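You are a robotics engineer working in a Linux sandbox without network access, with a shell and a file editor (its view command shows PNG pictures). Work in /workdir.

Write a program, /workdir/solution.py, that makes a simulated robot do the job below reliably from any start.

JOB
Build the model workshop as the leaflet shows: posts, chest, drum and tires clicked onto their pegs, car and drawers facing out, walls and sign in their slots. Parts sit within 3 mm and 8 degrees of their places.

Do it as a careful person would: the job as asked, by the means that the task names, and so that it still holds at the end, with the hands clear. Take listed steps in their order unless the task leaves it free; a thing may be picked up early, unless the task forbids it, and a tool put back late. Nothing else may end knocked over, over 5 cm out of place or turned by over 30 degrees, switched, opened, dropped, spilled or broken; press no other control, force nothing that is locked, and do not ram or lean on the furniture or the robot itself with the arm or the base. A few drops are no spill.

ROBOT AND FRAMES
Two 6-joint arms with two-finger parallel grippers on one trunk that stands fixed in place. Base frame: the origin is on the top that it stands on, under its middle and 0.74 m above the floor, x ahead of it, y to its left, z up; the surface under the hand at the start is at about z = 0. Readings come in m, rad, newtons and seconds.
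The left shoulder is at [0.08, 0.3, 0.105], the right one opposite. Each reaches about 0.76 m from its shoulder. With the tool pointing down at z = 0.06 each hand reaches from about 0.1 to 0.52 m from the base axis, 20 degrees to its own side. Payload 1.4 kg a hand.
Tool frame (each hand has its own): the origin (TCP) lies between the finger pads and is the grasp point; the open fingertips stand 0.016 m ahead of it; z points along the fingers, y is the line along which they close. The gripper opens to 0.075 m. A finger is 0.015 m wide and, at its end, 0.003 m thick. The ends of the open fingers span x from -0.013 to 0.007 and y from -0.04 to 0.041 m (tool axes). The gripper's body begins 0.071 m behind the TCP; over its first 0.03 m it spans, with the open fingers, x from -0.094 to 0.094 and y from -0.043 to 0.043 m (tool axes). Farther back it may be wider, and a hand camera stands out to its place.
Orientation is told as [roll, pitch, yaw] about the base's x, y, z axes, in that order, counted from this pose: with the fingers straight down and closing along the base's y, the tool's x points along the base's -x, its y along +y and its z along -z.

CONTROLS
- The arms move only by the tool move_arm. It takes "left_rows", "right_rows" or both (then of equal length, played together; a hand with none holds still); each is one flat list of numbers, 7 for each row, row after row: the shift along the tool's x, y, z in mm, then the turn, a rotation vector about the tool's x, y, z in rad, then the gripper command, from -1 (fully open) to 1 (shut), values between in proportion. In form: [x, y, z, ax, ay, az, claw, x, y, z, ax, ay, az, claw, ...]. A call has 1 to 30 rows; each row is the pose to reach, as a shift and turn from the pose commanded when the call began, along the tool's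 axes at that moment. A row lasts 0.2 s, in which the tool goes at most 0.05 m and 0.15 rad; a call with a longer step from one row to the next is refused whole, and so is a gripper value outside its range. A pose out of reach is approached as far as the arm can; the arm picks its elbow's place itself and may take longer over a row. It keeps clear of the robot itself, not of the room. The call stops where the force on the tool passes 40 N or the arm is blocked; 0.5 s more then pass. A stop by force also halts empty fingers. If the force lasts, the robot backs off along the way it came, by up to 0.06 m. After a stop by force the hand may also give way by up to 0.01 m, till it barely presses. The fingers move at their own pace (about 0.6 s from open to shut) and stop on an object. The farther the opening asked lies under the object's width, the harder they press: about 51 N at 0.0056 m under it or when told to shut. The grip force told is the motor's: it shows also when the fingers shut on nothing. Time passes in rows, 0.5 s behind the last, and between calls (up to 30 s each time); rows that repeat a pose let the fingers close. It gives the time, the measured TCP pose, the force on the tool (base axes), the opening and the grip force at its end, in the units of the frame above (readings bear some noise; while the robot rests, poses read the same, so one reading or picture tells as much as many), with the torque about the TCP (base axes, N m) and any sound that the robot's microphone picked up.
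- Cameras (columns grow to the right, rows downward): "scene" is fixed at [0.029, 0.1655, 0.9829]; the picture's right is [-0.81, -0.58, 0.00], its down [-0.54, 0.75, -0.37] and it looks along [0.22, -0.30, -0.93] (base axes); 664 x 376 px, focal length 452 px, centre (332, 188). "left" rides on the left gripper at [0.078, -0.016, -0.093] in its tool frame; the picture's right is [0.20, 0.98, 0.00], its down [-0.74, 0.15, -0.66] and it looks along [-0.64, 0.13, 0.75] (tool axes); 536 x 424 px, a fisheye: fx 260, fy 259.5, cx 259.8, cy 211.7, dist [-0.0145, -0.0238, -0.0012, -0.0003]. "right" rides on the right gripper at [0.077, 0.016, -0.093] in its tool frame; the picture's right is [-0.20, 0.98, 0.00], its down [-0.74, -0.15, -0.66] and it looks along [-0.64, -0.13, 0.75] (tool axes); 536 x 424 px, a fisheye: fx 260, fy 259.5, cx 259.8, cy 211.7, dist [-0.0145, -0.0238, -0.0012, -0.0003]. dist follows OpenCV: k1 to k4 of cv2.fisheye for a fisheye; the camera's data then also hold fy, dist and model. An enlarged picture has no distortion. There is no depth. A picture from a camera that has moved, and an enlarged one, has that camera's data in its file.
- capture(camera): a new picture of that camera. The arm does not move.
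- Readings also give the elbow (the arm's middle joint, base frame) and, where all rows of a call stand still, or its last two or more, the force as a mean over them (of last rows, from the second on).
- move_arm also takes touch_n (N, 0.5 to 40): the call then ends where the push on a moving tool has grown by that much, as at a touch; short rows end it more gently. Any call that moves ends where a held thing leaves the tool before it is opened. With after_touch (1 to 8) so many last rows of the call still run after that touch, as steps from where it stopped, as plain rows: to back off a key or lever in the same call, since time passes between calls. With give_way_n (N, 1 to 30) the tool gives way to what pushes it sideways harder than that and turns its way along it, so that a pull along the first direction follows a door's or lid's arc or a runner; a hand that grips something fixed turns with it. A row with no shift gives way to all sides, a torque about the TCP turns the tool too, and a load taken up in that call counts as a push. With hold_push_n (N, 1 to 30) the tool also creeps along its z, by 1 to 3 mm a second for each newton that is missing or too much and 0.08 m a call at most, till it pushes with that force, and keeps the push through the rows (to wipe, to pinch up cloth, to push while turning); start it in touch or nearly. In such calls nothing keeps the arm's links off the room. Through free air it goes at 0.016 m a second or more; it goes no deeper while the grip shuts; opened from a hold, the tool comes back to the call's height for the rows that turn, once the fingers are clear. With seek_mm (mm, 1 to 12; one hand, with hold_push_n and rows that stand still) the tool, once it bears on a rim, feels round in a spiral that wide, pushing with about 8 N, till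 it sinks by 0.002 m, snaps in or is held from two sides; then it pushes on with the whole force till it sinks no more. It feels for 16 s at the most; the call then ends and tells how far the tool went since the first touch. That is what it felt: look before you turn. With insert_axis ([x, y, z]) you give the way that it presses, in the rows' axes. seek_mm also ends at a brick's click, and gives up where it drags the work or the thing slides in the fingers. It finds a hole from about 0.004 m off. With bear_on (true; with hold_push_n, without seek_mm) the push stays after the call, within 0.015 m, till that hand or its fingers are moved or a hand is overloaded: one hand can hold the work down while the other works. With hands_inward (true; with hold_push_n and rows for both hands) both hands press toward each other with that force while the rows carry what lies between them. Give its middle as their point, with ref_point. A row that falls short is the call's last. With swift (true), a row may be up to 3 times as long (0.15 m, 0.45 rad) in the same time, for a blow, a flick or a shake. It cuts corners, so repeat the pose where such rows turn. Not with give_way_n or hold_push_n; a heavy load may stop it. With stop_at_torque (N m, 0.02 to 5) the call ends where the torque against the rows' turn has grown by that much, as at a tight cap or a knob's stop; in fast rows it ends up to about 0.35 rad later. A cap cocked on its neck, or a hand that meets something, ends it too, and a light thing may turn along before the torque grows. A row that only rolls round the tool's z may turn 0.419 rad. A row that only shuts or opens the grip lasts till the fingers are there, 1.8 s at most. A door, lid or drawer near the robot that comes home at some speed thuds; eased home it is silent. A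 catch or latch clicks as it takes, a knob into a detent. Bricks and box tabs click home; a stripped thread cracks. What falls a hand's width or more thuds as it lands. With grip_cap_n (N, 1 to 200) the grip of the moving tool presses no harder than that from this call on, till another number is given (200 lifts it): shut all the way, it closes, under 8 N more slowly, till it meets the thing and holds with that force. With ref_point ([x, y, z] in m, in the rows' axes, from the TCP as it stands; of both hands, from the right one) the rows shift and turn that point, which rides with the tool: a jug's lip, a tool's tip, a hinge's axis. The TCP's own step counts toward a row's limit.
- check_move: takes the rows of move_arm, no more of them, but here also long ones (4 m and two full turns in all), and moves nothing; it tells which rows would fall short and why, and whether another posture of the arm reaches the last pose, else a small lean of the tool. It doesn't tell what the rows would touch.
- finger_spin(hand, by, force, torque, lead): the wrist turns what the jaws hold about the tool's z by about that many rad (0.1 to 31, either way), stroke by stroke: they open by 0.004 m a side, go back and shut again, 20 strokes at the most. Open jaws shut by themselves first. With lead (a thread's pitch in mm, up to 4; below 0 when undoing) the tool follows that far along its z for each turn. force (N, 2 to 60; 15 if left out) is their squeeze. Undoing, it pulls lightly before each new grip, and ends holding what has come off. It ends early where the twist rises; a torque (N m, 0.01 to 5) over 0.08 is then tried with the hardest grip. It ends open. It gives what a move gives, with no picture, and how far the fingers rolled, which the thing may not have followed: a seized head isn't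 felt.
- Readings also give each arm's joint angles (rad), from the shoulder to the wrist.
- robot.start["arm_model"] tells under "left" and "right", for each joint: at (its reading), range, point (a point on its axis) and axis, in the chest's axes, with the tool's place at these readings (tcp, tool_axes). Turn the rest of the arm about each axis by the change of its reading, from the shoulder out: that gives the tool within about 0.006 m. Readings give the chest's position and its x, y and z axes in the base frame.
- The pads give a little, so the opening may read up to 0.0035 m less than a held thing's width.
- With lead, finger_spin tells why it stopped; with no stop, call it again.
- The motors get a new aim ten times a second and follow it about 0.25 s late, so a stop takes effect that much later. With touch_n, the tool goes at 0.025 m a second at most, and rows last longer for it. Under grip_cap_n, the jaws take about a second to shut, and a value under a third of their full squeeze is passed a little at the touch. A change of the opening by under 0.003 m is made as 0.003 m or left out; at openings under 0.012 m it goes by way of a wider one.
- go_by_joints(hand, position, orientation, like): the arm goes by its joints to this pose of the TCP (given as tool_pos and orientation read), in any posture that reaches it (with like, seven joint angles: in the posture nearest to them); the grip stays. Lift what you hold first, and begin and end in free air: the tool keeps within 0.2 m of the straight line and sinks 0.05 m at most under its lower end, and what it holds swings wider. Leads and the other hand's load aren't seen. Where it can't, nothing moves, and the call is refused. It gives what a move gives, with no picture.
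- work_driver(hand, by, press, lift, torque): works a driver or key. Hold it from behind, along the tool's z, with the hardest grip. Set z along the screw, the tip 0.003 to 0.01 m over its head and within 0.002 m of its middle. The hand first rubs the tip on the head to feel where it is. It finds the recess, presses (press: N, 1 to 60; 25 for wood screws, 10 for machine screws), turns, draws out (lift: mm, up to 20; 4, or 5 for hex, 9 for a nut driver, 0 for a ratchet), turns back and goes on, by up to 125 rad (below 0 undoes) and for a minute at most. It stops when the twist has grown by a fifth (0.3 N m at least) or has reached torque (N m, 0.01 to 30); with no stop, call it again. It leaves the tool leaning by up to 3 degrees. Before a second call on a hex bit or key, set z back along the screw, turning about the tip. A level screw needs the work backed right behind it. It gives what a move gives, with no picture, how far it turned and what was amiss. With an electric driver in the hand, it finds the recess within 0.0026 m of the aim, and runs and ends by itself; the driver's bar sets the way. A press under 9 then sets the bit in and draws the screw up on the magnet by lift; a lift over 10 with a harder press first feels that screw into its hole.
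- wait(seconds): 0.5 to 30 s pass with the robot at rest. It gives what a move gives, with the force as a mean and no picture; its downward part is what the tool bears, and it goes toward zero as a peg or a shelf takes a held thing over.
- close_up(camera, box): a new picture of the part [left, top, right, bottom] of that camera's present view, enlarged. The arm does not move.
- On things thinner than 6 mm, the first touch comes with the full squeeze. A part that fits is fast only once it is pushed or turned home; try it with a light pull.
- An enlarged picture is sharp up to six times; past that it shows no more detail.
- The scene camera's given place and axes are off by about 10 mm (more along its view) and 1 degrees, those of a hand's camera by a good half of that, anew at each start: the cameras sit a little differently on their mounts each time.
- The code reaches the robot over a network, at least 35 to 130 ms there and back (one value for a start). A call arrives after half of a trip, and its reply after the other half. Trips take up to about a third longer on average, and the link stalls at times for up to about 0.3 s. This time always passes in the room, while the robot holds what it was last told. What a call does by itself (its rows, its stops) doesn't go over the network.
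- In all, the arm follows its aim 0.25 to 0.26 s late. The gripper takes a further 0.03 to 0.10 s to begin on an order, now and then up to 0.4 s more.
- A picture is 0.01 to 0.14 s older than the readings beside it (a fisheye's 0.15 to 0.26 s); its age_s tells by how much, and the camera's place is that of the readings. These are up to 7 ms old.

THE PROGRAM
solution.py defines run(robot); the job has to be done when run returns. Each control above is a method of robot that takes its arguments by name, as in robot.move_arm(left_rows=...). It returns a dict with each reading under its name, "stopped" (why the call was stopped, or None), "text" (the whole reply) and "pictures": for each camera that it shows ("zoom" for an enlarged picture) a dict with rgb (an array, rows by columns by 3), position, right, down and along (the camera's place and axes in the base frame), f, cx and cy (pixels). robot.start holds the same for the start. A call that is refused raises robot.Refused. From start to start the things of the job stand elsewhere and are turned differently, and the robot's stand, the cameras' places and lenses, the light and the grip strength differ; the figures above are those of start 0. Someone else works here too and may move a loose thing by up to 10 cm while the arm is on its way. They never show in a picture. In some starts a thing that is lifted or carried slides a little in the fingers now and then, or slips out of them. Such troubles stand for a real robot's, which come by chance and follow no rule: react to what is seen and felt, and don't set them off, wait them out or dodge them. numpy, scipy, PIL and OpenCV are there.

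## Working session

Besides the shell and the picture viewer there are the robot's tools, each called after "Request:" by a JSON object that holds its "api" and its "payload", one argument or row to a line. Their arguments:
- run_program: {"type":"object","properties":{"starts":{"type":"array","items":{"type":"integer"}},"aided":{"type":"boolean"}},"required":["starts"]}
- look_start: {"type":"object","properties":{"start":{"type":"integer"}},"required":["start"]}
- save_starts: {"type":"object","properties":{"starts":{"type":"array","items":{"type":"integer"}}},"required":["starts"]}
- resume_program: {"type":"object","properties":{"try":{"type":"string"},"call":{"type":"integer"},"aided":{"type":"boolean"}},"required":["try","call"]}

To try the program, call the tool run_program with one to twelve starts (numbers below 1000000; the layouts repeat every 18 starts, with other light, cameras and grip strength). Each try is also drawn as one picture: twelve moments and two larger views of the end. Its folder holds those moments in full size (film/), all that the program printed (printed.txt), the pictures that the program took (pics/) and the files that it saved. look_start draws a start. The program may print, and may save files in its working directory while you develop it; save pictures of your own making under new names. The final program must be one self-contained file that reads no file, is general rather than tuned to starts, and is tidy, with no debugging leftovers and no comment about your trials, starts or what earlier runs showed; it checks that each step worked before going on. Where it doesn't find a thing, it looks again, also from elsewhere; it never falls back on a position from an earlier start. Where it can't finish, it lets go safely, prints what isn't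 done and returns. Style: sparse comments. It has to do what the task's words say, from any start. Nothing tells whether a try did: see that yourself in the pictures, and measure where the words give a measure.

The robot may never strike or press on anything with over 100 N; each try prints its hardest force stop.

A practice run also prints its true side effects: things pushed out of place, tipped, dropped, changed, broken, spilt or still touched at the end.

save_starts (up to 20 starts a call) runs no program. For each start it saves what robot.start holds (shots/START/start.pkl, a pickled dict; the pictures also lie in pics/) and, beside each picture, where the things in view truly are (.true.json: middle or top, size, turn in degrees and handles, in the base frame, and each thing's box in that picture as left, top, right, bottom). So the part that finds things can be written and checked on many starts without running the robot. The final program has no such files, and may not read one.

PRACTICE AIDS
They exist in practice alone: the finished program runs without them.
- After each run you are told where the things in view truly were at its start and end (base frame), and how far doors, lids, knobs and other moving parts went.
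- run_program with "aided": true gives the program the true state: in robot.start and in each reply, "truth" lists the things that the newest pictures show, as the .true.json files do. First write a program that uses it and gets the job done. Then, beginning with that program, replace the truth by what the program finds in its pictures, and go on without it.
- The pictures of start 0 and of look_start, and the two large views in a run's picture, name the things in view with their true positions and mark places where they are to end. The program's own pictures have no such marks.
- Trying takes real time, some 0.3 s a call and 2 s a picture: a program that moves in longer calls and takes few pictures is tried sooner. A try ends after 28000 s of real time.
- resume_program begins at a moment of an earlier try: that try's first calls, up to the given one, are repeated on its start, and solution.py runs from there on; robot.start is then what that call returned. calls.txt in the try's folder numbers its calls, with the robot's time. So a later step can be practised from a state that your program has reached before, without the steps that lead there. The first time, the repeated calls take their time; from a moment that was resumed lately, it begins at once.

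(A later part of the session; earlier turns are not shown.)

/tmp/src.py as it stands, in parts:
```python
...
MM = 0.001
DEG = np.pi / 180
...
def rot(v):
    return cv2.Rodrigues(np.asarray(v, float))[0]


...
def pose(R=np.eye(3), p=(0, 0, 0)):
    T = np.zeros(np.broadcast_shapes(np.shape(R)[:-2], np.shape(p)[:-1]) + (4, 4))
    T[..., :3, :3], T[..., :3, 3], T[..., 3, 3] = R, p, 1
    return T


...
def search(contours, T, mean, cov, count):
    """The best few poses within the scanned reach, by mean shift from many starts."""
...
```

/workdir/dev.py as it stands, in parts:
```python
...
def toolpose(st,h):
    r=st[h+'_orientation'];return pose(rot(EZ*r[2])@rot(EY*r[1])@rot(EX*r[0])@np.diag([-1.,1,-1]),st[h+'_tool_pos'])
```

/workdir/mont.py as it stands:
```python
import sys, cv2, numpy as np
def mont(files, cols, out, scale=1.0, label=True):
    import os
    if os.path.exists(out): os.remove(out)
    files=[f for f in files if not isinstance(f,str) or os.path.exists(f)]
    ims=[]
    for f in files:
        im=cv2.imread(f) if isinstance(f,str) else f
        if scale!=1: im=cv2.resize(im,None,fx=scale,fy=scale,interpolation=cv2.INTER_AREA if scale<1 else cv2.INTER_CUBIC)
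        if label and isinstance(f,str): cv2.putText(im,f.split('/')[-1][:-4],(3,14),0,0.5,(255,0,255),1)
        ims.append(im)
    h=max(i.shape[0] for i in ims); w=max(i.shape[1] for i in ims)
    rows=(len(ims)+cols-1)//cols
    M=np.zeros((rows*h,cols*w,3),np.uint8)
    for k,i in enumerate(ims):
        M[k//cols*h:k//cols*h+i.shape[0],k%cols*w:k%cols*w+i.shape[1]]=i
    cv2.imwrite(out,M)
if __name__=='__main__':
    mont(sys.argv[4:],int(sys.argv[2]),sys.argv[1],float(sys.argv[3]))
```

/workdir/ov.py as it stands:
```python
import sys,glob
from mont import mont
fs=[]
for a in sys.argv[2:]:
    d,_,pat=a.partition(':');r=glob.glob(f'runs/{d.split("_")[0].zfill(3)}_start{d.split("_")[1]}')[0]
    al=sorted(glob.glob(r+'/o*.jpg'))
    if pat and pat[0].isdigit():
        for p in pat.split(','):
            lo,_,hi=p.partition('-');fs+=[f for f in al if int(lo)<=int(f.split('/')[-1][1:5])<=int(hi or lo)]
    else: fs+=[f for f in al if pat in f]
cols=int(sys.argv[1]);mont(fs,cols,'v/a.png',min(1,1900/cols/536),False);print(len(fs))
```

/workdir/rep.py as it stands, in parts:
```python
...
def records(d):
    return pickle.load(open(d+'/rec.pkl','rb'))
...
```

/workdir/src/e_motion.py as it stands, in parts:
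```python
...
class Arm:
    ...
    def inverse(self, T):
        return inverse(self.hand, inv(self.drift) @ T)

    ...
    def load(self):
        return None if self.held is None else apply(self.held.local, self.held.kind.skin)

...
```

View /workdir/runs/014_start14/film.png

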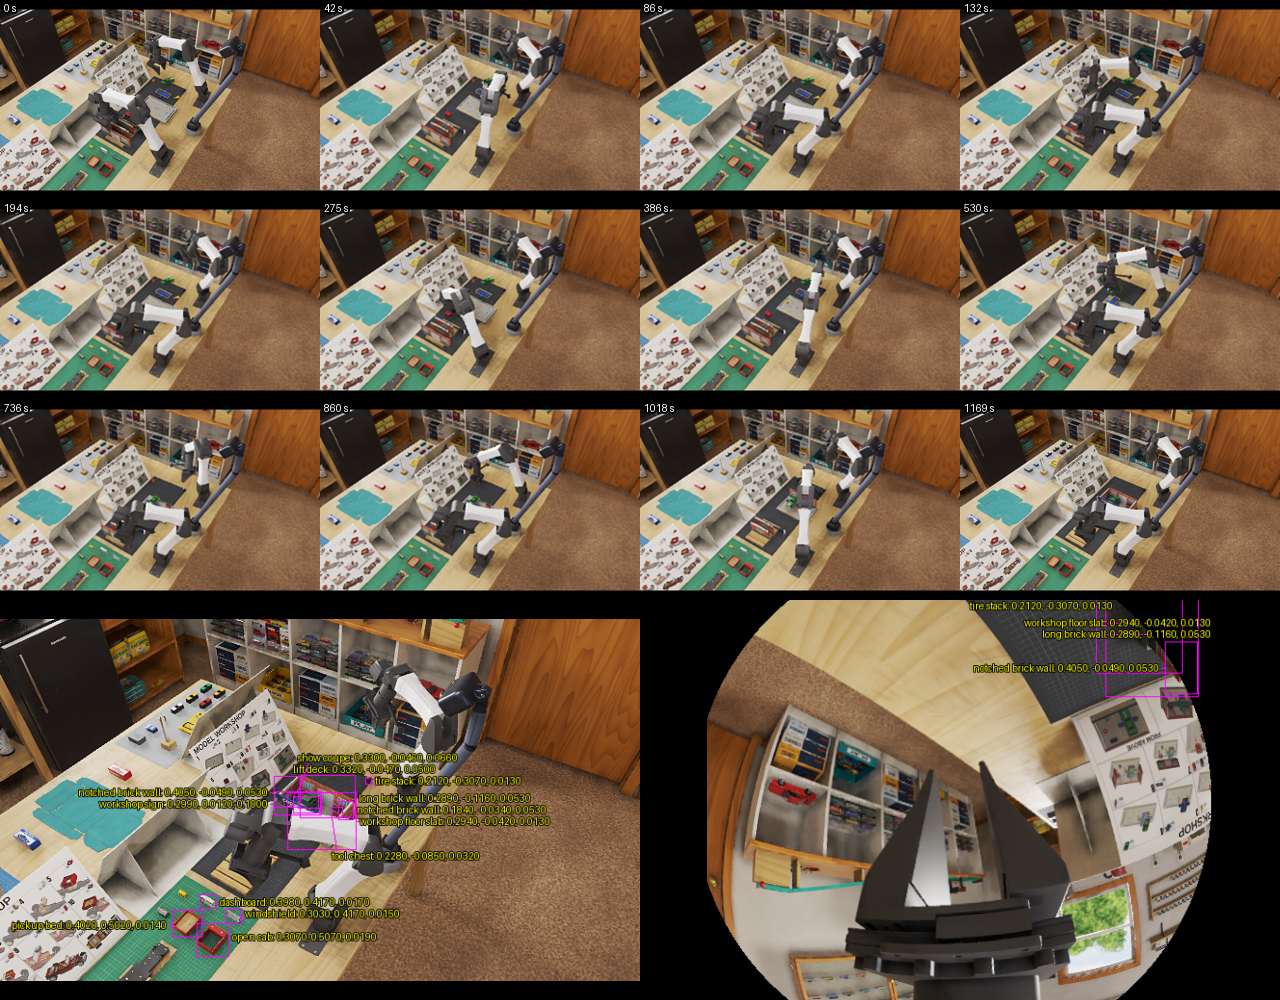

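```bash
cd /workdir && export OMP_NUM_THREADS=1 OPENBLAS_NUM_THREADS=1 && python3 - <<'E'
import pickle,glob,re,collections
C=collections.Counter();K=collections.Counter()
for d in sorted(glob.glob('runs/014_*')):
    for n,(nm,k,r) in enumerate(pickle.load(open(d+'/rec.pkl','rb'))):
        t=' | '.join(l for l in r.get('text','').split('\n') if not re.match('(left_|right_|left joints|right joints|chest|clock)',l))
        C[re.sub(r'[\d.]+','#',t)[:300]]+=1
        K.update(r.keys())
        if re.search('click|sound|heard',t): print(d[-7:],n,t[:100],{a:b for a,b in k.items() if 'rows' not in a and 'axis' not in a})
for t,n in C.most_common(): print(n,t)
print([k for k in K if not k.startswith(('left_','right_'))])
E
for s in 0 1 5 7 10; do echo "#### $s"; sed -n '/real/,$p' runs/014_start$s/log.txt | sed 's/  */ /g' | grep "==== .* seat\|gate\|light\|sought\|seen\|TROUBLE\|lost" | grep -v tires | cut -c1-75 | sed 's/ [0-9]*s\]/]/; s/ tilt \([0-9]*\).*/ t\1/' | awk '/====/{printf "\n"} {printf "%s ", $0}' | sed 's/\(\[[^]]*\]\) \(light\|sought\|seen\)/\2/g' | cut -c1-300; done
```

```text
_start0 240 heard: thud | stopped in row 11 (right hand): the held thing left the tool; the commanded pose is no {}
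_start0 346 heard: snap {'hold_push_n': 28}
_start1 138 the left tool went since the first touch: [-0.0014, -0.0022, -0.007] | heard: snap | stopped in row  {'hold_push_n': 28, 'seek_mm': 3}
_start1 354 heard: snap {'hold_push_n': 28}
start10 296 heard: snap {'hold_push_n': 28}
start10 330 the right tool went since the first touch: [0.0002, -0.0027, -0.0021] | heard: snap | stopped in row {'hold_push_n': 28, 'seek_mm': 3}
start14 219 the left tool went since the first touch: [-0.0014, -0.0004, -0.007] | heard: snap | stopped in row  {'hold_push_n': 28, 'seek_mm': 3}
start14 356 heard: snap {'hold_push_n': 28}
_start5 143 heard: snap {'hold_push_n': 28}
_start5 317 heard: snap {'hold_push_n': 28}
_start5 467 heard: snap {'hold_push_n': 28}
_start7 131 heard: snap {'hold_push_n': 28}
_start7 184 heard: snap {'hold_push_n': 6}
_start7 331 heard: snap {'hold_push_n': 28}
_start7 581 heard: thud | stops so far: 1 {}
2271 
858 # times; it has an f, cx and cy of its own
257 stops so far: #, the hardest at # N
129 stops so far: #
58 taken
10 heard: snap
4 the left tool went since the first touch: [-#, -#, #]
2 the right tool went since the first touch: [#, -#, -#]
2 the left tool went since the first touch: [-#, -#, -#] | stops so far: #, the hardest at # N
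2 the left tool went since the first touch: [-#, -#, -#] | heard: snap | stopped in row # (left hand): it sank and bears again, or is held from two sides; the commanded pose is now the measured one
2 the right tool went since the first touch: [-#, -#, -#]
1 heard: thud | stopped in row # (right hand): the held thing left the tool; the commanded pose is now the measured one
1 the right tool went since the first touch: [#, -#, -#] | stopped in row # (right hand): it sank and bears again, or is held from two sides; the commanded pose is now the measured one
1 stops so far: #, the hardest at # N | stopped in row # (right hand): the force on the tool passed its limit at # N (the readings are from after the stop); the commanded pose is now the measured one
1 the left tool went since the first touch: [-#, #, -#] | stops so far: #, the hardest at # N
1 the left tool went since the first touch: [-#, -#, -#] | stops so far: #, the hardest at # N | stopped in row # (left hand): it sank and bears again, or is held from two sides; the commanded pose is now the measured one
1 the right tool went since the first touch: [-#, #, -#]
1 the right tool went since the first touch: [#, -#, -#] | heard: snap | stopped in row # (right hand): it sank and bears again, or is held from two sides; the commanded pose is now the measured one
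1 the left tool went since the first touch: [-#, -#, -#]
1 the left tool went since the first touch: [#, #, #]
1 the left tool went since the first touch: [#, -#, -#]
1 the left tool went since the first touch: [-#, #, -#]
1 the right tool went since the first touch: [#, -#, #]
1 left hand out of reach, approached as far as the arm can: row # (row #: the arm can't take that pose from this posture; short by # m and # rad)
1 stops so far: #, the hardest at # N | stopped in row # (left hand): the force on the tool passed its limit at # N (the readings are from after the stop); the commanded pose is now the measured one
1 the left tool went since the first touch: [#, -#, -#] | stops so far: #, the hardest at # N
1 the left tool went since the first touch: [#, -#, -#] | stops so far: #, the hardest at # N | stopped in row # (left hand): it sank and bears again, or is held from two sides; the commanded pose is now the measured one
1 the right forearm leant on something, up to # N
1 the right forearm leant on something, up to # N | stops so far: # | stopped in row # (right hand): the arm was blocked; the commanded pose is now the measured one
1 heard: thud | stops so far: #
['stopped', 'text', 'clock', 'chest position', 'chest axes', 'truth', 'pictures', 'arm_model', "left joints allow a turn about the tool's z of", "right joints allow a turn about the tool's z of", 'taken', '1.77 times; it has an f, cx and cy of its own', '1.59 times; it has an f, cx and cy of its own', '1.83 times; it has an f, cx and cy of its own', '1.28 times; it has an f, cx and cy of its own', '1.97 times; it has an f, cx and cy of its own', '1.68 times; it has an f, cx and cy of its own', '1.46 times; it has an f, cx and cy of its own', '1.72 times; it has an f, cx and cy of its own', '1.80 times; it has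 an f, cx and cy of its own', '1.38 times; it has an f, cx and cy of its own', '1.69 times; it has an f, cx and cy of its own', '3.00 times; it has an f, cx and cy of its own', '3.15 times; it has an f, cx and cy of its own', '5.56 times; it has an f, cx and cy of its own', '4.64 times; it has an f, cx and cy of its own', '5.28 times; it has an f, cx and cy of its own', '4.27 times; it has an f, cx and cy of its own', '5.01 times; it has an f, cx and cy of its own', '4.17 times; it has an f, cx and cy of its own', '4.92 times; it has an f, cx and cy of its own', '4.81 times; it has an f, cx and cy of its own', '5.34 times; it has an f, cx and cy of its own', '4.94 times; it has an f, cx and cy of its own', '1.84 times; it has an f, cx and cy of its own', '1.61 times; it has an f, cx and cy of its own', '4.11 times; it has an f, cx and cy of its own', '5.78 times; it has an f, cx and cy of its own', '5.65 times; it has an f, cx and cy of its own', '2.54 times; it has an f, cx and cy of its own', '2.33 times; it has an f, cx and cy of its own', 'the left tool went since the first touch', '5.59 times; it has an f, cx and cy of its own', '2.20 times; it has an f, cx and cy of its own', '2.44 times; it has an f, cx and cy of its own', '5.76 times; it has an f, cx and cy of its own', '4.84 times; it has an f, cx and cy of its own', '5.71 times; it has an f, cx and cy of its own', '2.39 times; it has an f, cx and cy of its own', '5.19 times; it has an f, cx and cy of its own', '2.13 times; it has an f, cx and cy of its own', '5.00 times; it has an f, cx and cy of its own', 'the right tool went since the first touch', '2.10 times; it has an f, cx and cy of its own', '5.68 times; it has an f, cx and cy of its own', '2.14 times; it has an f, cx and cy of its own', '1.07 times; it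 has an f, cx and cy of its own', '1.26 times; it has an f, cx and cy of its own', '1.06 times; it has an f, cx and cy of its own', '0.94 times; it has an f, cx and cy of its own', '1.48 times; it has an f, cx and cy of its own', '2.53 times; it has an f, cx and cy of its own', 'heard', 'stopped in row 11 (right hand)', '3.32 times; it has an f, cx and cy of its own', '2.42 times; it has an f, cx and cy of its own', '1.89 times; it has an f, cx and cy of its own', '1.67 times; it has an f, cx and cy of its own', '1.94 times; it has an f, cx and cy of its own', '1.56 times; it has an f, cx and cy of its own', '2.38 times; it has an f, cx and cy of its own', '5.29 times; it has an f, cx and cy of its own', '5.02 times; it has an f, cx and cy of its own', '5.49 times; it has an f, cx and cy of its own', '5.22 times; it has an f, cx and cy of its own', '1.88 times; it has an f, cx and cy of its own', '4.50 times; it has an f, cx and cy of its own', '1.76 times; it has an f, cx and cy of its own', '1.52 times; it has an f, cx and cy of its own', '4.77 times; it has an f, cx and cy of its own', '5.30 times; it has an f, cx and cy of its own', '5.15 times; it has an f, cx and cy of its own', '2.15 times; it has an f, cx and cy of its own', 'stopped in row 10 (right hand)', 'stops so far', 'stopped in row 4 (right hand)', '1.87 times; it has an f, cx and cy of its own', '2.27 times; it has an f, cx and cy of its own', '0.87 times; it has an f, cx and cy of its own', '1.73 times; it has an f, cx and cy of its own', '0.83 times; it has an f, cx and cy of its own', '1.64 times; it has an f, cx and cy of its own', '0.82 times; it has an f, cx and cy of its own', '1.58 times; it has an f, cx and cy of its own', '0.92 times; it has an f, cx and cy of its own', '2.02 times; it has an f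, cx and cy of its own', '1.04 times; it has an f, cx and cy of its own', '2.03 times; it has an f, cx and cy of its own', '2.17 times; it has an f, cx and cy of its own', '1.49 times; it has an f, cx and cy of its own', '1.78 times; it has an f, cx and cy of its own', '1.29 times; it has an f, cx and cy of its own', '1.30 times; it has an f, cx and cy of its own', '1.31 times; it has an f, cx and cy of its own', '1.85 times; it has an f, cx and cy of its own', 'stopped in row 10 (left hand)', '1.75 times; it has an f, cx and cy of its own', '1.36 times; it has an f, cx and cy of its own', '1.34 times; it has an f, cx and cy of its own', '1.22 times; it has an f, cx and cy of its own', '1.14 times; it has an f, cx and cy of its own', '1.16 times; it has an f, cx and cy of its own', '1.15 times; it has an f, cx and cy of its own', '1.65 times; it has an f, cx and cy of its own', '1.66 times; it has an f, cx and cy of its own', '1.09 times; it has an f, cx and cy of its own', '1.62 times; it has an f, cx and cy of its own', '1.01 times; it has an f, cx and cy of its own', '1.57 times; it has an f, cx and cy of its own', '0.95 times; it has an f, cx and cy of its own', '1.13 times; it has an f, cx and cy of its own', '1.11 times; it has an f, cx and cy of its own', '1.47 times; it has an f, cx and cy of its own', '1.51 times; it has an f, cx and cy of its own', '0.96 times; it has an f, cx and cy of its own', '1.93 times; it has an f, cx and cy of its own', '1.45 times; it has an f, cx and cy of its own', '1.95 times; it has an f, cx and cy of its own', '1.81 times; it has an f, cx and cy of its own', '1.82 times; it has an f, cx and cy of its own', '1.18 times; it has an f, cx and cy of its own', '1.79 times; it has an f, cx and cy of its own', '2.34 times; it has an f, cx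 and cy of its own', '3.57 times; it has an f, cx and cy of its own', '4.88 times; it has an f, cx and cy of its own', '5.18 times; it has an f, cx and cy of its own', '5.10 times; it has an f, cx and cy of its own', '4.31 times; it has an f, cx and cy of its own', '4.42 times; it has an f, cx and cy of its own', '4.60 times; it has an f, cx and cy of its own', '4.99 times; it has an f, cx and cy of its own', '4.53 times; it has an f, cx and cy of its own', '4.37 times; it has an f, cx and cy of its own', '4.62 times; it has an f, cx and cy of its own', '5.75 times; it has an f, cx and cy of its own', '4.45 times; it has an f, cx and cy of its own', '5.53 times; it has an f, cx and cy of its own', '2.36 times; it has an f, cx and cy of its own', '5.14 times; it has an f, cx and cy of its own', '1.99 times; it has an f, cx and cy of its own', '2.35 times; it has an f, cx and cy of its own', '5.74 times; it has an f, cx and cy of its own', '5.41 times; it has an f, cx and cy of its own', '5.13 times; it has an f, cx and cy of its own', '3.97 times; it has an f, cx and cy of its own', '5.47 times; it has an f, cx and cy of its own', '4.98 times; it has an f, cx and cy of its own', '1.54 times; it has an f, cx and cy of its own', '1.90 times; it has an f, cx and cy of its own', '1.21 times; it has an f, cx and cy of its own', '1.37 times; it has an f, cx and cy of its own', '1.20 times; it has an f, cx and cy of its own', '1.19 times; it has an f, cx and cy of its own', '1.10 times; it has an f, cx and cy of its own', '1.60 times; it has an f, cx and cy of its own', '2.93 times; it has an f, cx and cy of its own', '1.70 times; it has an f, cx and cy of its own', '1.53 times; it has an f, cx and cy of its own', '1.71 times; it has an f, cx and cy of its own', '4.65 times; it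 has an f, cx and cy of its own', '5.09 times; it has an f, cx and cy of its own', '5.17 times; it has an f, cx and cy of its own', '4.41 times; it has an f, cx and cy of its own', '1.33 times; it has an f, cx and cy of its own', '4.72 times; it has an f, cx and cy of its own', '5.43 times; it has an f, cx and cy of its own', '5.26 times; it has an f, cx and cy of its own', '5.63 times; it has an f, cx and cy of its own', '5.37 times; it has an f, cx and cy of its own', '5.39 times; it has an f, cx and cy of its own', '5.35 times; it has an f, cx and cy of its own', '4.30 times; it has an f, cx and cy of its own', '4.61 times; it has an f, cx and cy of its own', '4.29 times; it has an f, cx and cy of its own', '5.33 times; it has an f, cx and cy of its own', '4.73 times; it has an f, cx and cy of its own', '1.96 times; it has an f, cx and cy of its own', '5.70 times; it has an f, cx and cy of its own', '5.72 times; it has an f, cx and cy of its own', '5.54 times; it has an f, cx and cy of its own', '0.72 times; it has an f, cx and cy of its own', '1.98 times; it has an f, cx and cy of its own', '0.71 times; it has an f, cx and cy of its own', '2.11 times; it has an f, cx and cy of its own', '0.90 times; it has an f, cx and cy of its own', '2.07 times; it has an f, cx and cy of its own', '2.01 times; it has an f, cx and cy of its own', '1.92 times; it has an f, cx and cy of its own', '2.09 times; it has an f, cx and cy of its own', '1.00 times; it has an f, cx and cy of its own', '0.70 times; it has an f, cx and cy of its own', '1.43 times; it has an f, cx and cy of its own', '2.04 times; it has an f, cx and cy of its own', '3.44 times; it has an f, cx and cy of its own', '3.58 times; it has an f, cx and cy of its own', '4.49 times; it has an f, cx and cy of its own', '4.52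 times; it has an f, cx and cy of its own', '3.90 times; it has an f, cx and cy of its own', '3.74 times; it has an f, cx and cy of its own', '4.59 times; it has an f, cx and cy of its own', '4.83 times; it has an f, cx and cy of its own', '4.39 times; it has an f, cx and cy of its own', '5.73 times; it has an f, cx and cy of its own', '4.20 times; it has an f, cx and cy of its own', '4.89 times; it has an f, cx and cy of its own', '5.24 times; it has an f, cx and cy of its own', '5.25 times; it has an f, cx and cy of its own', '1.63 times; it has an f, cx and cy of its own', '1.50 times; it has an f, cx and cy of its own', '4.56 times; it has an f, cx and cy of its own', '1.08 times; it has an f, cx and cy of its own', '1.12 times; it has an f, cx and cy of its own', '0.98 times; it has an f, cx and cy of its own', '1.74 times; it has an f, cx and cy of its own', '2.08 times; it has an f, cx and cy of its own', '4.34 times; it has an f, cx and cy of its own', '4.66 times; it has an f, cx and cy of its own', '5.69 times; it has an f, cx and cy of its own', '0.76 times; it has an f, cx and cy of its own', '0.77 times; it has an f, cx and cy of its own', '1.41 times; it has an f, cx and cy of its own', '1.44 times; it has an f, cx and cy of its own', '0.69 times; it has an f, cx and cy of its own', '1.03 times; it has an f, cx and cy of its own', '1.42 times; it has an f, cx and cy of its own', '0.97 times; it has an f, cx and cy of its own', '0.93 times; it has an f, cx and cy of its own', '1.39 times; it has an f, cx and cy of its own', '1.24 times; it has an f, cx and cy of its own', '1.25 times; it has an f, cx and cy of its own', '3.08 times; it has an f, cx and cy of its own', '3.53 times; it has an f, cx and cy of its own', '5.67 times; it has an f, cx and cy of its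 own', '4.75 times; it has an f, cx and cy of its own', '4.85 times; it has an f, cx and cy of its own', '4.91 times; it has an f, cx and cy of its own', '5.08 times; it has an f, cx and cy of its own', '4.08 times; it has an f, cx and cy of its own', '2.19 times; it has an f, cx and cy of its own', '5.50 times; it has an f, cx and cy of its own', '5.45 times; it has an f, cx and cy of its own', '4.76 times; it has an f, cx and cy of its own', '4.87 times; it has an f, cx and cy of its own', '5.07 times; it has an f, cx and cy of its own', '1.91 times; it has an f, cx and cy of its own', '2.31 times; it has an f, cx and cy of its own', '4.68 times; it has an f, cx and cy of its own', '2.96 times; it has an f, cx and cy of its own', '4.43 times; it has an f, cx and cy of its own', '5.36 times; it has an f, cx and cy of its own', '1.86 times; it has an f, cx and cy of its own', '4.58 times; it has an f, cx and cy of its own', '4.54 times; it has an f, cx and cy of its own', '5.23 times; it has an f, cx and cy of its own', '5.03 times; it has an f, cx and cy of its own', '5.44 times; it has an f, cx and cy of its own', '5.77 times; it has an f, cx and cy of its own', '2.12 times; it has an f, cx and cy of its own', '0.80 times; it has an f, cx and cy of its own', '0.88 times; it has an f, cx and cy of its own', '0.78 times; it has an f, cx and cy of its own', '2.05 times; it has an f, cx and cy of its own', '0.75 times; it has an f, cx and cy of its own', '0.99 times; it has an f, cx and cy of its own', '1.55 times; it has an f, cx and cy of its own', '3.13 times; it has an f, cx and cy of its own', '5.52 times; it has an f, cx and cy of its own', '3.64 times; it has an f, cx and cy of its own', '4.13 times; it has an f, cx and cy of its own', '4.23 times; it has an f, cx and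 cy of its own', '4.93 times; it has an f, cx and cy of its own', '4.86 times; it has an f, cx and cy of its own', '5.04 times; it has an f, cx and cy of its own', '5.11 times; it has an f, cx and cy of its own', '2.52 times; it has an f, cx and cy of its own', '2.26 times; it has an f, cx and cy of its own', '5.46 times; it has an f, cx and cy of its own', '2.28 times; it has an f, cx and cy of its own', '5.40 times; it has an f, cx and cy of its own', '4.97 times; it has an f, cx and cy of its own', '1.23 times; it has an f, cx and cy of its own', '2.78 times; it has an f, cx and cy of its own', '2.29 times; it has an f, cx and cy of its own', '5.06 times; it has an f, cx and cy of its own', '4.69 times; it has an f, cx and cy of its own', '4.70 times; it has an f, cx and cy of its own', '4.46 times; it has an f, cx and cy of its own', '5.31 times; it has an f, cx and cy of its own', 'left hand out of reach, approached as far as the arm can', '5.66 times; it has an f, cx and cy of its own', 'stopped in row 1 (left hand)', '0.67 times; it has an f, cx and cy of its own', '0.66 times; it has an f, cx and cy of its own', 'stopped in row 9 (left hand)', '2.21 times; it has an f, cx and cy of its own', '2.23 times; it has an f, cx and cy of its own', '1.40 times; it has an f, cx and cy of its own', '2.64 times; it has an f, cx and cy of its own', '4.16 times; it has an f, cx and cy of its own', '4.26 times; it has an f, cx and cy of its own', '5.32 times; it has an f, cx and cy of its own', '4.90 times; it has an f, cx and cy of its own', '2.06 times; it has an f, cx and cy of its own', '5.48 times; it has an f, cx and cy of its own', '2.25 times; it has an f, cx and cy of its own', '5.21 times; it has an f, cx and cy of its own', '5.38 times; it has an f, cx and cy of its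 own', '1.17 times; it has an f, cx and cy of its own', '3.37 times; it has an f, cx and cy of its own', '2.46 times; it has an f, cx and cy of its own', '5.64 times; it has an f, cx and cy of its own', '4.25 times; it has an f, cx and cy of its own', '4.24 times; it has an f, cx and cy of its own', '4.67 times; it has an f, cx and cy of its own', '4.32 times; it has an f, cx and cy of its own', '5.12 times; it has an f, cx and cy of its own', '2.48 times; it has an f, cx and cy of its own', '2.24 times; it has an f, cx and cy of its own', 'the right forearm leant on something, up to 7 N', 'the right forearm leant on something, up to 19 N', '2.62 times; it has an f, cx and cy of its own', '0.89 times; it has an f, cx and cy of its own', '3.09 times; it has an f, cx and cy of its own', '2.71 times; it has an f, cx and cy of its own', '2.69 times; it has an f, cx and cy of its own']
< truncated lines 47-51 >
...18 1.86 0.35 0.3 0.06] 
[229] ==== car right seat 0.8 (0, 29) (0, 29) t5 [240] TROUBLE the right arm was held up on its way [240] lost 
[243] ==== car right seat 0.8 (0, 29) (0, 29) t5 [268] gate [-0.18 -0.06 8.85 -0.2 -0.22 -0.19] seen [-0.08 -0.21 -0.45 0.04 0.18 0.09] 
[316] ==== chest right seat 0.0 (0, 30) (0, 30) t0 [344] gate [-1.42 0.52 9.5 0.24 0.06 0.29] light [ 0.4 0.61 -0.29 0.24 -0.35 -0.11] seen [ 0.14 0.61 0.02 1.49 0.27 -0.86] 
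[367] ==== drum right seat 3.5 (1, 38) (1, 38) t47 [391] gate [-0.67 0.44 10.09 -0.07 0.38 -0.03] light [-0.54 0.08 9.5 -0.45 0.71 0.03] sought [-0.44 -0.29 7.79 -1.02 6.08 0.16] seen [ 0.92 -0.04 11.66 -1.46 8.15 -0.15] 
[400] ==== long wall left seat 1.1 (0, 25) (0, 25) t29 [425] gate [-0.25 -0.15 11.19 0.06 -0.04 -0.21] light [ 1.06 0.01 -2.54 0.1 -0.44 -0.12] seen [ 1.76 -0.15 -0.89 0.58 -0.14 -0.12] 
[433] ==== side wall left seat 0.0 (1, 29) (1, 29) t5 [458] gate [-2.31 0.15 11.76 0.03 0.52 0.29] light [-2.82 -1.47 8.97 -0.2 0.58 0.18] sought [-2.68 -0.92 6.84 0.64 0.39 -1.05] seen [-4.53 -2.66 8.48 -0.97 0.6 -0.16] 
[467] ==== side wall left seat 2.0 (3, 24) (3, 24) t35 [492] gate [ 1.16 1.01 15.14 0.14 -0.17 -0.06] light [-0.84 0.96 4.56 0.66 0.29 -0.24] sought [ 0.44 0.52 1.09 1.92 1.52 -0.04] [497] TROUBLE the slab is not where it was 
[500] ==== side wall left seat 1.8 (3, 24) (3, 24) t35 [515] gate [ 0.01 -0.36 12.49 -0.11 0.03 0.05] light [-1.11 1.26 6.73 0.47 0.02 0.21] sought [ 2.37 4.89 -0.93 5.78 -0.02 0.58] [520] TROUBLE the slab is not where it was 
[523] ==== side wall left seat 1.4 (3, 24) (3, 24) t35 [538] gate [-0.7 1.69 14.4 0.35 -0.34 0.15] light [-1.3 3.01 4.69 1.28 -0.14 0.33] sought [ 0.35 3.65 1.26 4.4 -0.17 0.72] [543] TROUBLE the slab is not where it was 
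[546] ==== side wall left seat 1.5 (3, 24) (3, 24) t35 [561] gate [ 0.15 -0.59 11.29 -0.04 -0.04 0.02] light [ 0.59 0.94 -2.23 0.48 -0.36 0.14] [565] TROUBLE the slab is not where it was 
[568] ==== side wall left seat 1.5 (3, 24) (3, 24) t35 [583] gate [-0.79 1.1 12.51 0.15 -0.06 0.08] light [-0.92 3.51 -1.83 1.07 -0.17 0.11] [587] TROUBLE the slab is not where it was 
[590] ==== side wall left seat 1.5 (3, 24) (3, 24) t35 [599] TROUBLE the slab is not where it was 
[602] ==== sign left seat 3.6 (6, 27) (6, 27) t18 [604] TROUBLE the sign is not where it was 
[605] ==== sign right seat 5.6 (7, 23) (7, 23) t41 [608] TROUBLE the sign is not where it was 
[612] ==== sign left seat 1.2 (1, 28) (1, 28) t12 [615] TROUBLE the sign is not where it was 
[616] ==== sign right seat 9.2 (11, 25) (11, 25) t29 [619] TROUBLE the sign is not where it was 
[623] ==== sign left seat 1.2 (1, 28) (1, 28) t12 [626] TROUBLE the sign is not where it was 
#### 1

[109] ==== post left seat 0.0 (0, 30) (0, 30) t0 [136] gate [ 0.86 -0.17 9.28 -0.04 -0.16 -0.03] light [ 1.06 0.06 9.22 0.02 -0.46 0.08] sought [ 2.62 2.3 2.3 0.13 0.09 -0.31] seen [ 1.02 1.18 2.14 -1.23 1.82 0.57] 
[182] ==== post left seat 0.0 (1, 30) (1, 30) t0 [208] gate [ 0.72 -0.25 9.03 -0. -0.18 -0.19] light [ 0.72 -0.26 8.73 -0. -0.18 -0.19] sought [ 2. 0.43 8.7 -0.7 -0.28 -0.19] seen [ 0.43 -0.46 9.27 0.03 0.29 0.08] 
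[217] ==== deck right seat 0.2 (1, 29) (1, 29) t5 [243] gate [-0.16 0.72 20.64 0.03 0.06 -0.06] seen [-0.5 0.18 0.34 -0.64 0.14 -0.2 ] 
[251] ==== car right seat 0.7 (1, 29) (1, 29) t6 [274] gate [-0.83 -2.22 11. -0.41 0.12 0.13] seen [ 0.4 -0.03 -0.61 -0.2 -0.21 -0.02] 
[324] ==== chest right seat 0.0 (1, 29) (1, 29) t6 [352] gate [-0.45 -0.37 9.06 0.01 -0. -0.22] light [-0.15 -0.22 -0.04 0.12 0. -0.21] seen [-0.03 -0.18 0.41 -1.98 -0.74 -0.77] 
[463] ==== drum right seat 0.0 (0, 30) (0, 30) t0 [488] gate [ 0.22 0.15 8.81 0.26 0.15 -0.26] light [ 0.07 0.78 7.11 0.29 0.02 -0.32] sought [ 0.87 1.03 6.67 -1.02 -0.24 -0.67] seen [-2.39 1.45 4.83 -1.86 -2.29 -1.02] 
[497] ==== long wall left seat 0.1 (0, 29) (0, 29) t5 [524] gate [ 0.94 -0.75 11.44 -0.03 0.16 -0.17] light [ 1.46 -0.5 1.44 0.21 0. -0.19] seen [ 2.78 -0.73 3.53 0.51 -2.24 0.01] 
[532] ==== side wall left seat 0.0 (1, 29) (1, 29) t6 [558] gate [-0.22 -0.07 11.61 -0.01 -0.13 0.21] light [-0.74 0.2 -1.1 0.04 -0.01 0.16] seen [-0.6 0.76 0.01 0.35 0.15 -0.02] 
[566] ==== side wall left seat 1.9 (3, 24) (3, 24) t35 [591] gate [ 0.31 0.85 11.59 -0.05 -0.12 -0.19] light [ 0.76 0.98 -2.49 0.05 -0.06 -0.27] seen [ 0.08 0.46 -1.36 -0.24 -0.6 0.05] 
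[599] ==== sign left seat 0.8 (0, 30) (0, 30) t0 [623] gate [-0.09 0.36 14.21 0.11 0.12 0.04] light [-0.91 0.24 0.01 0.1 0.23 0.15] seen [-0.19 0.12 0.88 0.2 1. 0.06] 
#### 5

[116] ==== post right seat 0.0 (0, 30) (0, 30) t0 [141] gate [ 0.71 0.87 7.77 0.3 -0.04 -0.16] light [-1.45 2.16 0.94 0.39 0.58 -0.12] seen [-0.93 1.25 2.14 -2.05 -1.02 0.33] 
[170] ==== post right seat 0.0 (0, 30) (0, 30) t0 [195] gate [-0.07 -0.17 8.93 0.03 -0.24 -0.04] light [-0.42 0.09 8.17 -0.1 -0.08 -0.04] sought [-1.52 1.03 7.91 0.03 -0.65 -0.34] seen [ 0.15 -0.29 9. -0.98 -0.05 0.21] 
[204] ==== deck right seat 0.2 (1, 29) (1, 29) t5 [229] gate [-0.16 0.58 21.01 -0.12 -0.05 -0.01] seen [-0.41 0.21 1.12 0.14 0.27 -0.16] 
[240] ==== car right seat 0.7 (1, 29) (1, 29) t5 [262] gate [-0.85 -0.06 9.07 -0. 0.11 -0. ] seen [ 0.45 0.37 0.32 0.15 -0.25 -0.01] 
[290] ==== chest right seat 0.0 (0, 30) (0, 30) t0 [315] gate [ 0.34 0.02 8.54 -0.1 0.02 0.11] light [ 0.44 -0.66 0.85 -0.26 -0.11 0.06] seen [ 0.33 -0.25 0.59 -0.85 0.08 0.33] 
[440] ==== drum left seat 0.0 (0, 30) (0, 30) t0 [465] gate [-0.62 0.03 9.36 0.1 -0.14 0.16] light [-0.82 0.32 -1.45 0.56 0.09 0.16] seen [-0.02 0.48 -1.55 -3.16 0.16 0.15] 
[473] ==== long wall left seat 1.0 (0, 25) (0, 25) t29 [498] gate [ 0.16 1.1 14.24 0.22 -0.18 -0.13] light [ 0.67 -0.01 4.13 0.12 -0.17 -0.36] sought [-3.81 -0.25 1.13 0.22 2.77 -0.1 ] seen [-5.09 -0.17 4. -0.07 3.23 -0.47] 
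[507] ==== side wall left seat 0.7 (1, 26) (1, 26) t24 [530] gate [ 0.68 -0.99 10.92 -0.04 0.06 0.04] light [ 1.28 -0.99 8.54 0.02 0.22 -0.01] sought [-0.21 -0.37 -0.3 0.31 0.44 0.08] seen [-0.68 3.36 0.33 1.91 0.96 -0.39] 
[539] ==== side wall left seat 0.0 (1, 29) (1, 29) t6 [564] gate [-0.57 0.93 10.92 -0.06 -0.07 0.12] light [-0.49 0.07 -0.58 -0.06 0.04 0.13] seen [-0.42 0.08 -0.71 0.57 -0.1 0.14] 
[572] ==== sign left seat 1.1 (0, 28) (0, 28) t11 [597] gate [ 0.06 -0.36 14.22 0.08 -0.09 0.08] light [-4.99 -0.64 1.72 -0.05 1.34 -0.15] seen [-5.9 0.32 -0.45 -0.07 2.5 -0.33] 
#### 7

[102] ==== post left seat 0.0 (1, 30) (1, 30) t0 [128] gate [ 0.11 0.15 9.2 0.02 0.1 -0.07] light [-1.31 1.01 5.99 0.02 0.11 -0.18] sought [-2.24 0.22 6.12 0.53 -0.07 -0.56] seen [-0.15 -0.28 -0.15 -0.15 0.09 -0.31] 
[157] ==== post left seat 0.0 (0, 30) (0, 30) t0 [183] gate [ 0.69 -0.17 9.63 -0.19 -0.18 -0.01] light [ 0.08 -0.63 -1.3 -0.34 -0.13 -0.01] seen [-0.43 -0.44 -0.28 -2.32 3.02 0.31] 
[191] ==== deck right seat 0.2 (4, 29) (4, 29) t6 [217] gate [ 0.13 1.95 23.3 0.34 -0.13 -0.08] seen [ 0.71 0.14 0.88 -0.28 -0.34 -0.04] 
[247] ==== car right seat 0.7 (0, 29) (0, 29) t6 [273] gate [ 0.16 -0.17 8.73 -0.04 0.16 -0.08] seen [ 0.42 0.64 2.28 -0.05 -0.09 -0.05] 
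[303] ==== chest left seat 0.0 (1, 29) (1, 29) t5 [329] gate [ 1.31 -0.66 10.49 -0.28 -0.23 0.28] light [-0.05 -0.15 0.88 -0.16 -0.23 0.17] seen [-0.33 -0.34 0.56 -0.17 -0.37 0.49] 
[414] ==== drum right seat 3.8 (1, 37) (1, 37) t42 [439] gate [0.18 0.08 9.29 0.17 0.11 0.04] light [0.66 0.34 2.78 0.17 0.11 0.04] seen [ 0.33 -0.07 5.57 0.89 1.8 -0.51] 
[447] ==== long wall left seat 0.0 (0, 30) (0, 30) t0 [473] gate [-0.49 -0.11 11.2 -0. 0.07 0.16] light [ 0.58 -0.07 -1.24 -0.13 -0.33 0.16] seen [ 1.79 0.04 -1.68 -0.01 -0.41 0.12] 
[521] ==== side wall left seat 0.2 (2, 30) (2, 30) t0 [524] TROUBLE the slab is not where it was 
[526] ==== side wall left seat 0.2 (2, 30) (2, 30) t0 [528] TROUBLE the slab is not where it was 
[530] ==== side wall left seat 0.2 (2, 30) (2, 30) t0 [532] TROUBLE the slab is not where it was 
[534] ==== side wall left seat 0.2 (2, 30) (2, 30) t0 [536] TROUBLE the slab is not where it was 
[580] ==== sign left seat 1.8 (4, 28) (4, 28) t12 [606] gate [-0.42 -0.36 14.39 -0.14 -0.03 -0.2 ] light [-4.44 -0.55 -4.79 -0.28 0.95 -0.33] seen [-6.25 0.55 -8.79 -0.78 3.11 0.22] 
#### 10

[84] ==== post right seat 3.2 (3, 38) (3, 38) t47 [109] gate [-0.31 0. 9.76 0.04 0.18 -0.13] light [ 1.1 0.98 3.79 1.15 -0.74 -0.11] sought [-1.33 -2.45 1.61 6.02 -1.86 -1.93] seen [-0.43 1.28 3.25 8.12 -1.09 -1.16] 
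[137] ==== post right seat 0.0 (0, 30) (0, 30) t0 [139] TROUBLE the post is not where it was 
[146] ==== post right seat 0.0 (0, 30) (0, 30) t0 [169] gate [-0.02 -0.28 9.28 -0.08 0.13 0.05] light [-0.66 -1.11 8.88 -0.43 0.53 0.05] sought [-0.47 -1.43 8.56 -0.15 1.8 -0.23] seen [13.45 -0.21 10.59 0.02 2.79 -0.39] 
[178] ==== deck right seat 0.2 (1, 28) (1, 28) t11 [203] gate [ 0.27 -0.89 20.58 0.18 -0.36 0.1 ] seen [-0.02 0.17 0.36 0.21 -0.1 -0.07] 
[214] ==== car right seat 1.0 (0, 29) (0, 29) t5 [239] gate [-0.62 0.92 9.21 0.08 0.27 -0.06] seen [ 0.21 -0.03 0.68 0.15 -0.09 0.04] 
[269] ==== chest right seat 0.0 (0, 30) (0, 30) t0 [294] gate [-0.28 0.76 9.6 0.17 0.02 -0.23] light [ 0.72 0.78 -0.13 0.4 -0.15 -0.22] seen [ 0.17 0.3 -0.11 0.12 0.03 0.14] 
[302] ==== drum right seat 7.7 (1, 38) (1, 38) t47 [328] gate [ 0.53 0.22 8.43 0.24 -0.55 -0.03] light [-0.56 -0.46 5.14 -0.51 1.44 -0.26] sought [ 0.34 0.07 4.89 -2.4 5.73 -2.33] seen [-0.29 -0.14 4.2 -2.98 5.41 -1.8 ] 
[337] ==== long wall left seat 1.5 (0, 24) (0, 24) t36 [363] gate [-0.9 -0.93 8.35 -0.3 0.3 -0.04] light [-0.38 -0.82 6.56 0.08 0.04 0.07] sought [ 1.18 -1.12 2.32 0.83 -0.65 -0.54] seen [-1.85 -0.4 3.44 0.93 2.3 -0.6 ] 
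[372] ==== side wall left seat 0.1 (1, 29) (1, 29) t6 [394] gate [-1.5 0.26 12.53 0.05 0.43 0.03] light [-3.66 -2.09 7.27 -0.37 0.86 -0.02] sought [-1.29 0.45 6.66 0.79 -2.65 -0.04] seen [-3.18 -1.62 7.7 -0.39 -1.48 0.59] 
[403] ==== side wall left seat 3.1 (3, 22) (3, 22) t47 [428] gate [-0.18 -0.13 11.45 -0.06 0.1 0.01] light [-0.73 1.24 -0.49 0.33 0.26 0.12] seen [-0.83 2.89 -1.54 -0.84 1.72 0.15] 
[436] ==== sign left seat 1.6 (0, 27) (0, 27) t18 [461] gate [-0.46 0.98 14.18 0.04 0.06 0.06] light [ 6.77 0.35 -2.62 -0.03 -1.43 -0.28] seen [10.58 1.44 -9.39 -0.21 -5.01 -0.35] 
```

```bash
cd /workdir && export OMP_NUM_THREADS=1 OPENBLAS_NUM_THREADS=1 && cat > t28.py <<'E'
from rep import *
def cmds(d,hand):
    R=records(d);C=toolpose(R[0][2],hand);out=[]
    for n,(nm,k,r) in enumerate(R):
        if nm=='move_arm' and hand+'_rows' in k:
            rows=np.reshape(k[hand+'_rows'],(-1,7))
            if 'hold_push_n' in k or 'out of reach' in r['text']: C=None
            if C is not None: C=C@pose(rot(rows[-1,3:6]),rows[-1,:3]*MM)
            if r['stopped']: C=toolpose(r,hand)
            if C is not None: out.append((n,inverse(hand,C),inverse(hand,toolpose(r,hand)),len(rows)))
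    return out
if __name__=='__main__':
  o=cmds('runs/014_start14','right')
  for (n0,c0,q0,_),(n,c,q,l) in zip(o,o[1:]):
    if 120<n<146: print(n,l,'dcmd',((c-c0)/DEG).round(2),'dq',((q-q0)/DEG).round(2),'e',((c-q)/DEG).round(2))
  import matplotlib
E
python3 t28.py 2>&1 | sed 's/  */ /g'
```

```text
121 17 dcmd [ 76.63 56.83 -26.25 -7.88 2.53 62.24] dq [ 76.4 56.58 -25.71 -7.94 1.96 62.49] e [-0.01 0.34 -0.46 0.07 0.2 0.07]
123 4 dcmd [ 0.25 1.71 -0.02 -1.54 0.48 -0.81] dq [ 0.22 1.67 -0.04 -1.44 0.61 -0.18] e [ 0.03 0.37 -0.43 -0.04 0.07 -0.56]
124 4 dcmd [ 0.06 0.7 3.43 -4.16 -0.13 -0.6 ] dq [-0.03 0.86 3.24 -4.24 -0.09 -0.95] e [ 0.12 0.21 -0.25 0.04 0.02 -0.21]
125 2 dcmd [ 0.1 -0.08 0.53 -0.35 -0.04 0.35] dq [ 0.14 -0.1 0.74 -0.53 0.06 0.08] e [ 0.08 0.24 -0.45 0.22 -0.08 0.06]
126 2 dcmd [-0.04 0.03 -0.21 0.18 -0.1 0.27] dq [ 0.04 0.17 -0.59 0.42 -0.07 0.32] e [ 0. 0.1 -0.07 -0.01 -0.11 0.01]
127 2 dcmd [-0.08 -0.14 0.38 -0.24 -0.03 -0.05] dq [-0. -0.08 0.5 -0.34 -0.02 0. ] e [-0.07 0.05 -0.19 0.09 -0.12 -0.04]
128 2 dcmd [-0.07 -0.06 -0.12 0.11 -0.01 -0.05] dq [-0.15 0.1 -0.38 0.21 0.02 -0.04] e [ 0.01 -0.1 0.07 -0.01 -0.16 -0.05]
129 4 dcmd [ 0. 0. -0. -0. 0. 0.] dq [ 0.01 0.01 -0.04 0.03 0. 0.01] e [-0. -0.11 0.12 -0.04 -0.16 -0.06]
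130 5 dcmd [-0.04 -0.87 -4.75 5.62 -0. -0.04] dq [-0.08 -0.78 -4.43 5.25 0.02 -0.08] e [ 0.03 -0.2 -0.21 0.32 -0.18 -0.03]
131 6 dcmd [-13.11 6.3 -9.43 3.8 -0.28 -8.45] dq [-13.26 5.46 -8.6 3.35 -0.41 -8.25] e [ 0.17 0.64 -1.05 0.76 -0.04 -0.23]
134 5 dcmd [-0.61 1.3 2.39 -2.91 -1.4 -0.87] dq [-0.52 1.48 1.64 -2.27 -1.09 -0.89] e [ 0.09 0.46 -0.3 0.13 -0.35 -0.21]
135 2 dcmd [-0.09 -0.14 0.69 -0.62 -0.31 0.02] dq [-0.06 0.47 -0.11 0.02 -0.21 0.01] e [ 0.06 -0.15 0.5 -0.51 -0.45 -0.19]
136 2 dcmd [-0.04 -0.61 0.79 -0.64 -0.1 0.01] dq [-0.02 -0.43 0.92 -0.78 -0.08 0.03] e [ 0.04 -0.32 0.38 -0.37 -0.47 -0.22]
137 2 dcmd [-0.02 -0.18 -0.12 0.14 -0.02 -0.02] dq [ 0.03 0.1 -0.41 0.15 0.02 0.03] e [-0. -0.6 0.68 -0.39 -0.51 -0.27]
138 2 dcmd [-0.05 -0.28 0.29 -0.01 -0.04 -0.05] dq [-0.02 -0.18 0.29 0.05 -0.02 -0.08] e [-0.03 -0.7 0.68 -0.45 -0.53 -0.24]
141 2 dcmd [-0.37 0.6 -0.67 0.39 -0.25 -0.22] dq [-0.26 0.01 -0.03 -0.11 -0.02 -0.04] e [-0.13 -0.11 0.04 0.05 -0.76 -0.42]
142 2 dcmd [-0.11 0.59 -0.65 0.5 -0.22 -0.18] dq [-0.16 0.47 -0.48 0.33 -0.7 -0.44] e [-0.08 0.02 -0.13 0.23 -0.28 -0.16]
143 2 dcmd [ 0.05 0.12 -0.17 0.17 0.48 0.26] dq [ 0.01 0.3 -0.31 0.34 -0.04 0.01] e [-0.03 -0.16 0.01 0.07 0.24 0.09]
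144 2 dcmd [ 0.05 -0.17 0.14 -0.16 0.52 0.25] dq [ 0.12 -0.05 -0.09 -0.02 0.31 0.23] e [-0.11 -0.28 0.24 -0.07 0.45 0.11]
145 2 dcmd [-0.07 -0.13 0.23 -0.14 0.21 0.02] dq [-0.16 -0.22 0.35 -0.25 -0.02 0.01] e [-0.02 -0.19 0.13 0.05 0.69 0.12]
Traceback (most recent call last):
 File "/workdir/t28.py", line 16, in <module>
 import matplotlib
ModuleNotFoundError: No module named 'matplotlib'
```

```bash
cd /workdir && export OMP_NUM_THREADS=1 OPENBLAS_NUM_THREADS=1 && python3 ov.py 4 14_14:122-154 14_1:200-216
```

```text
14
```

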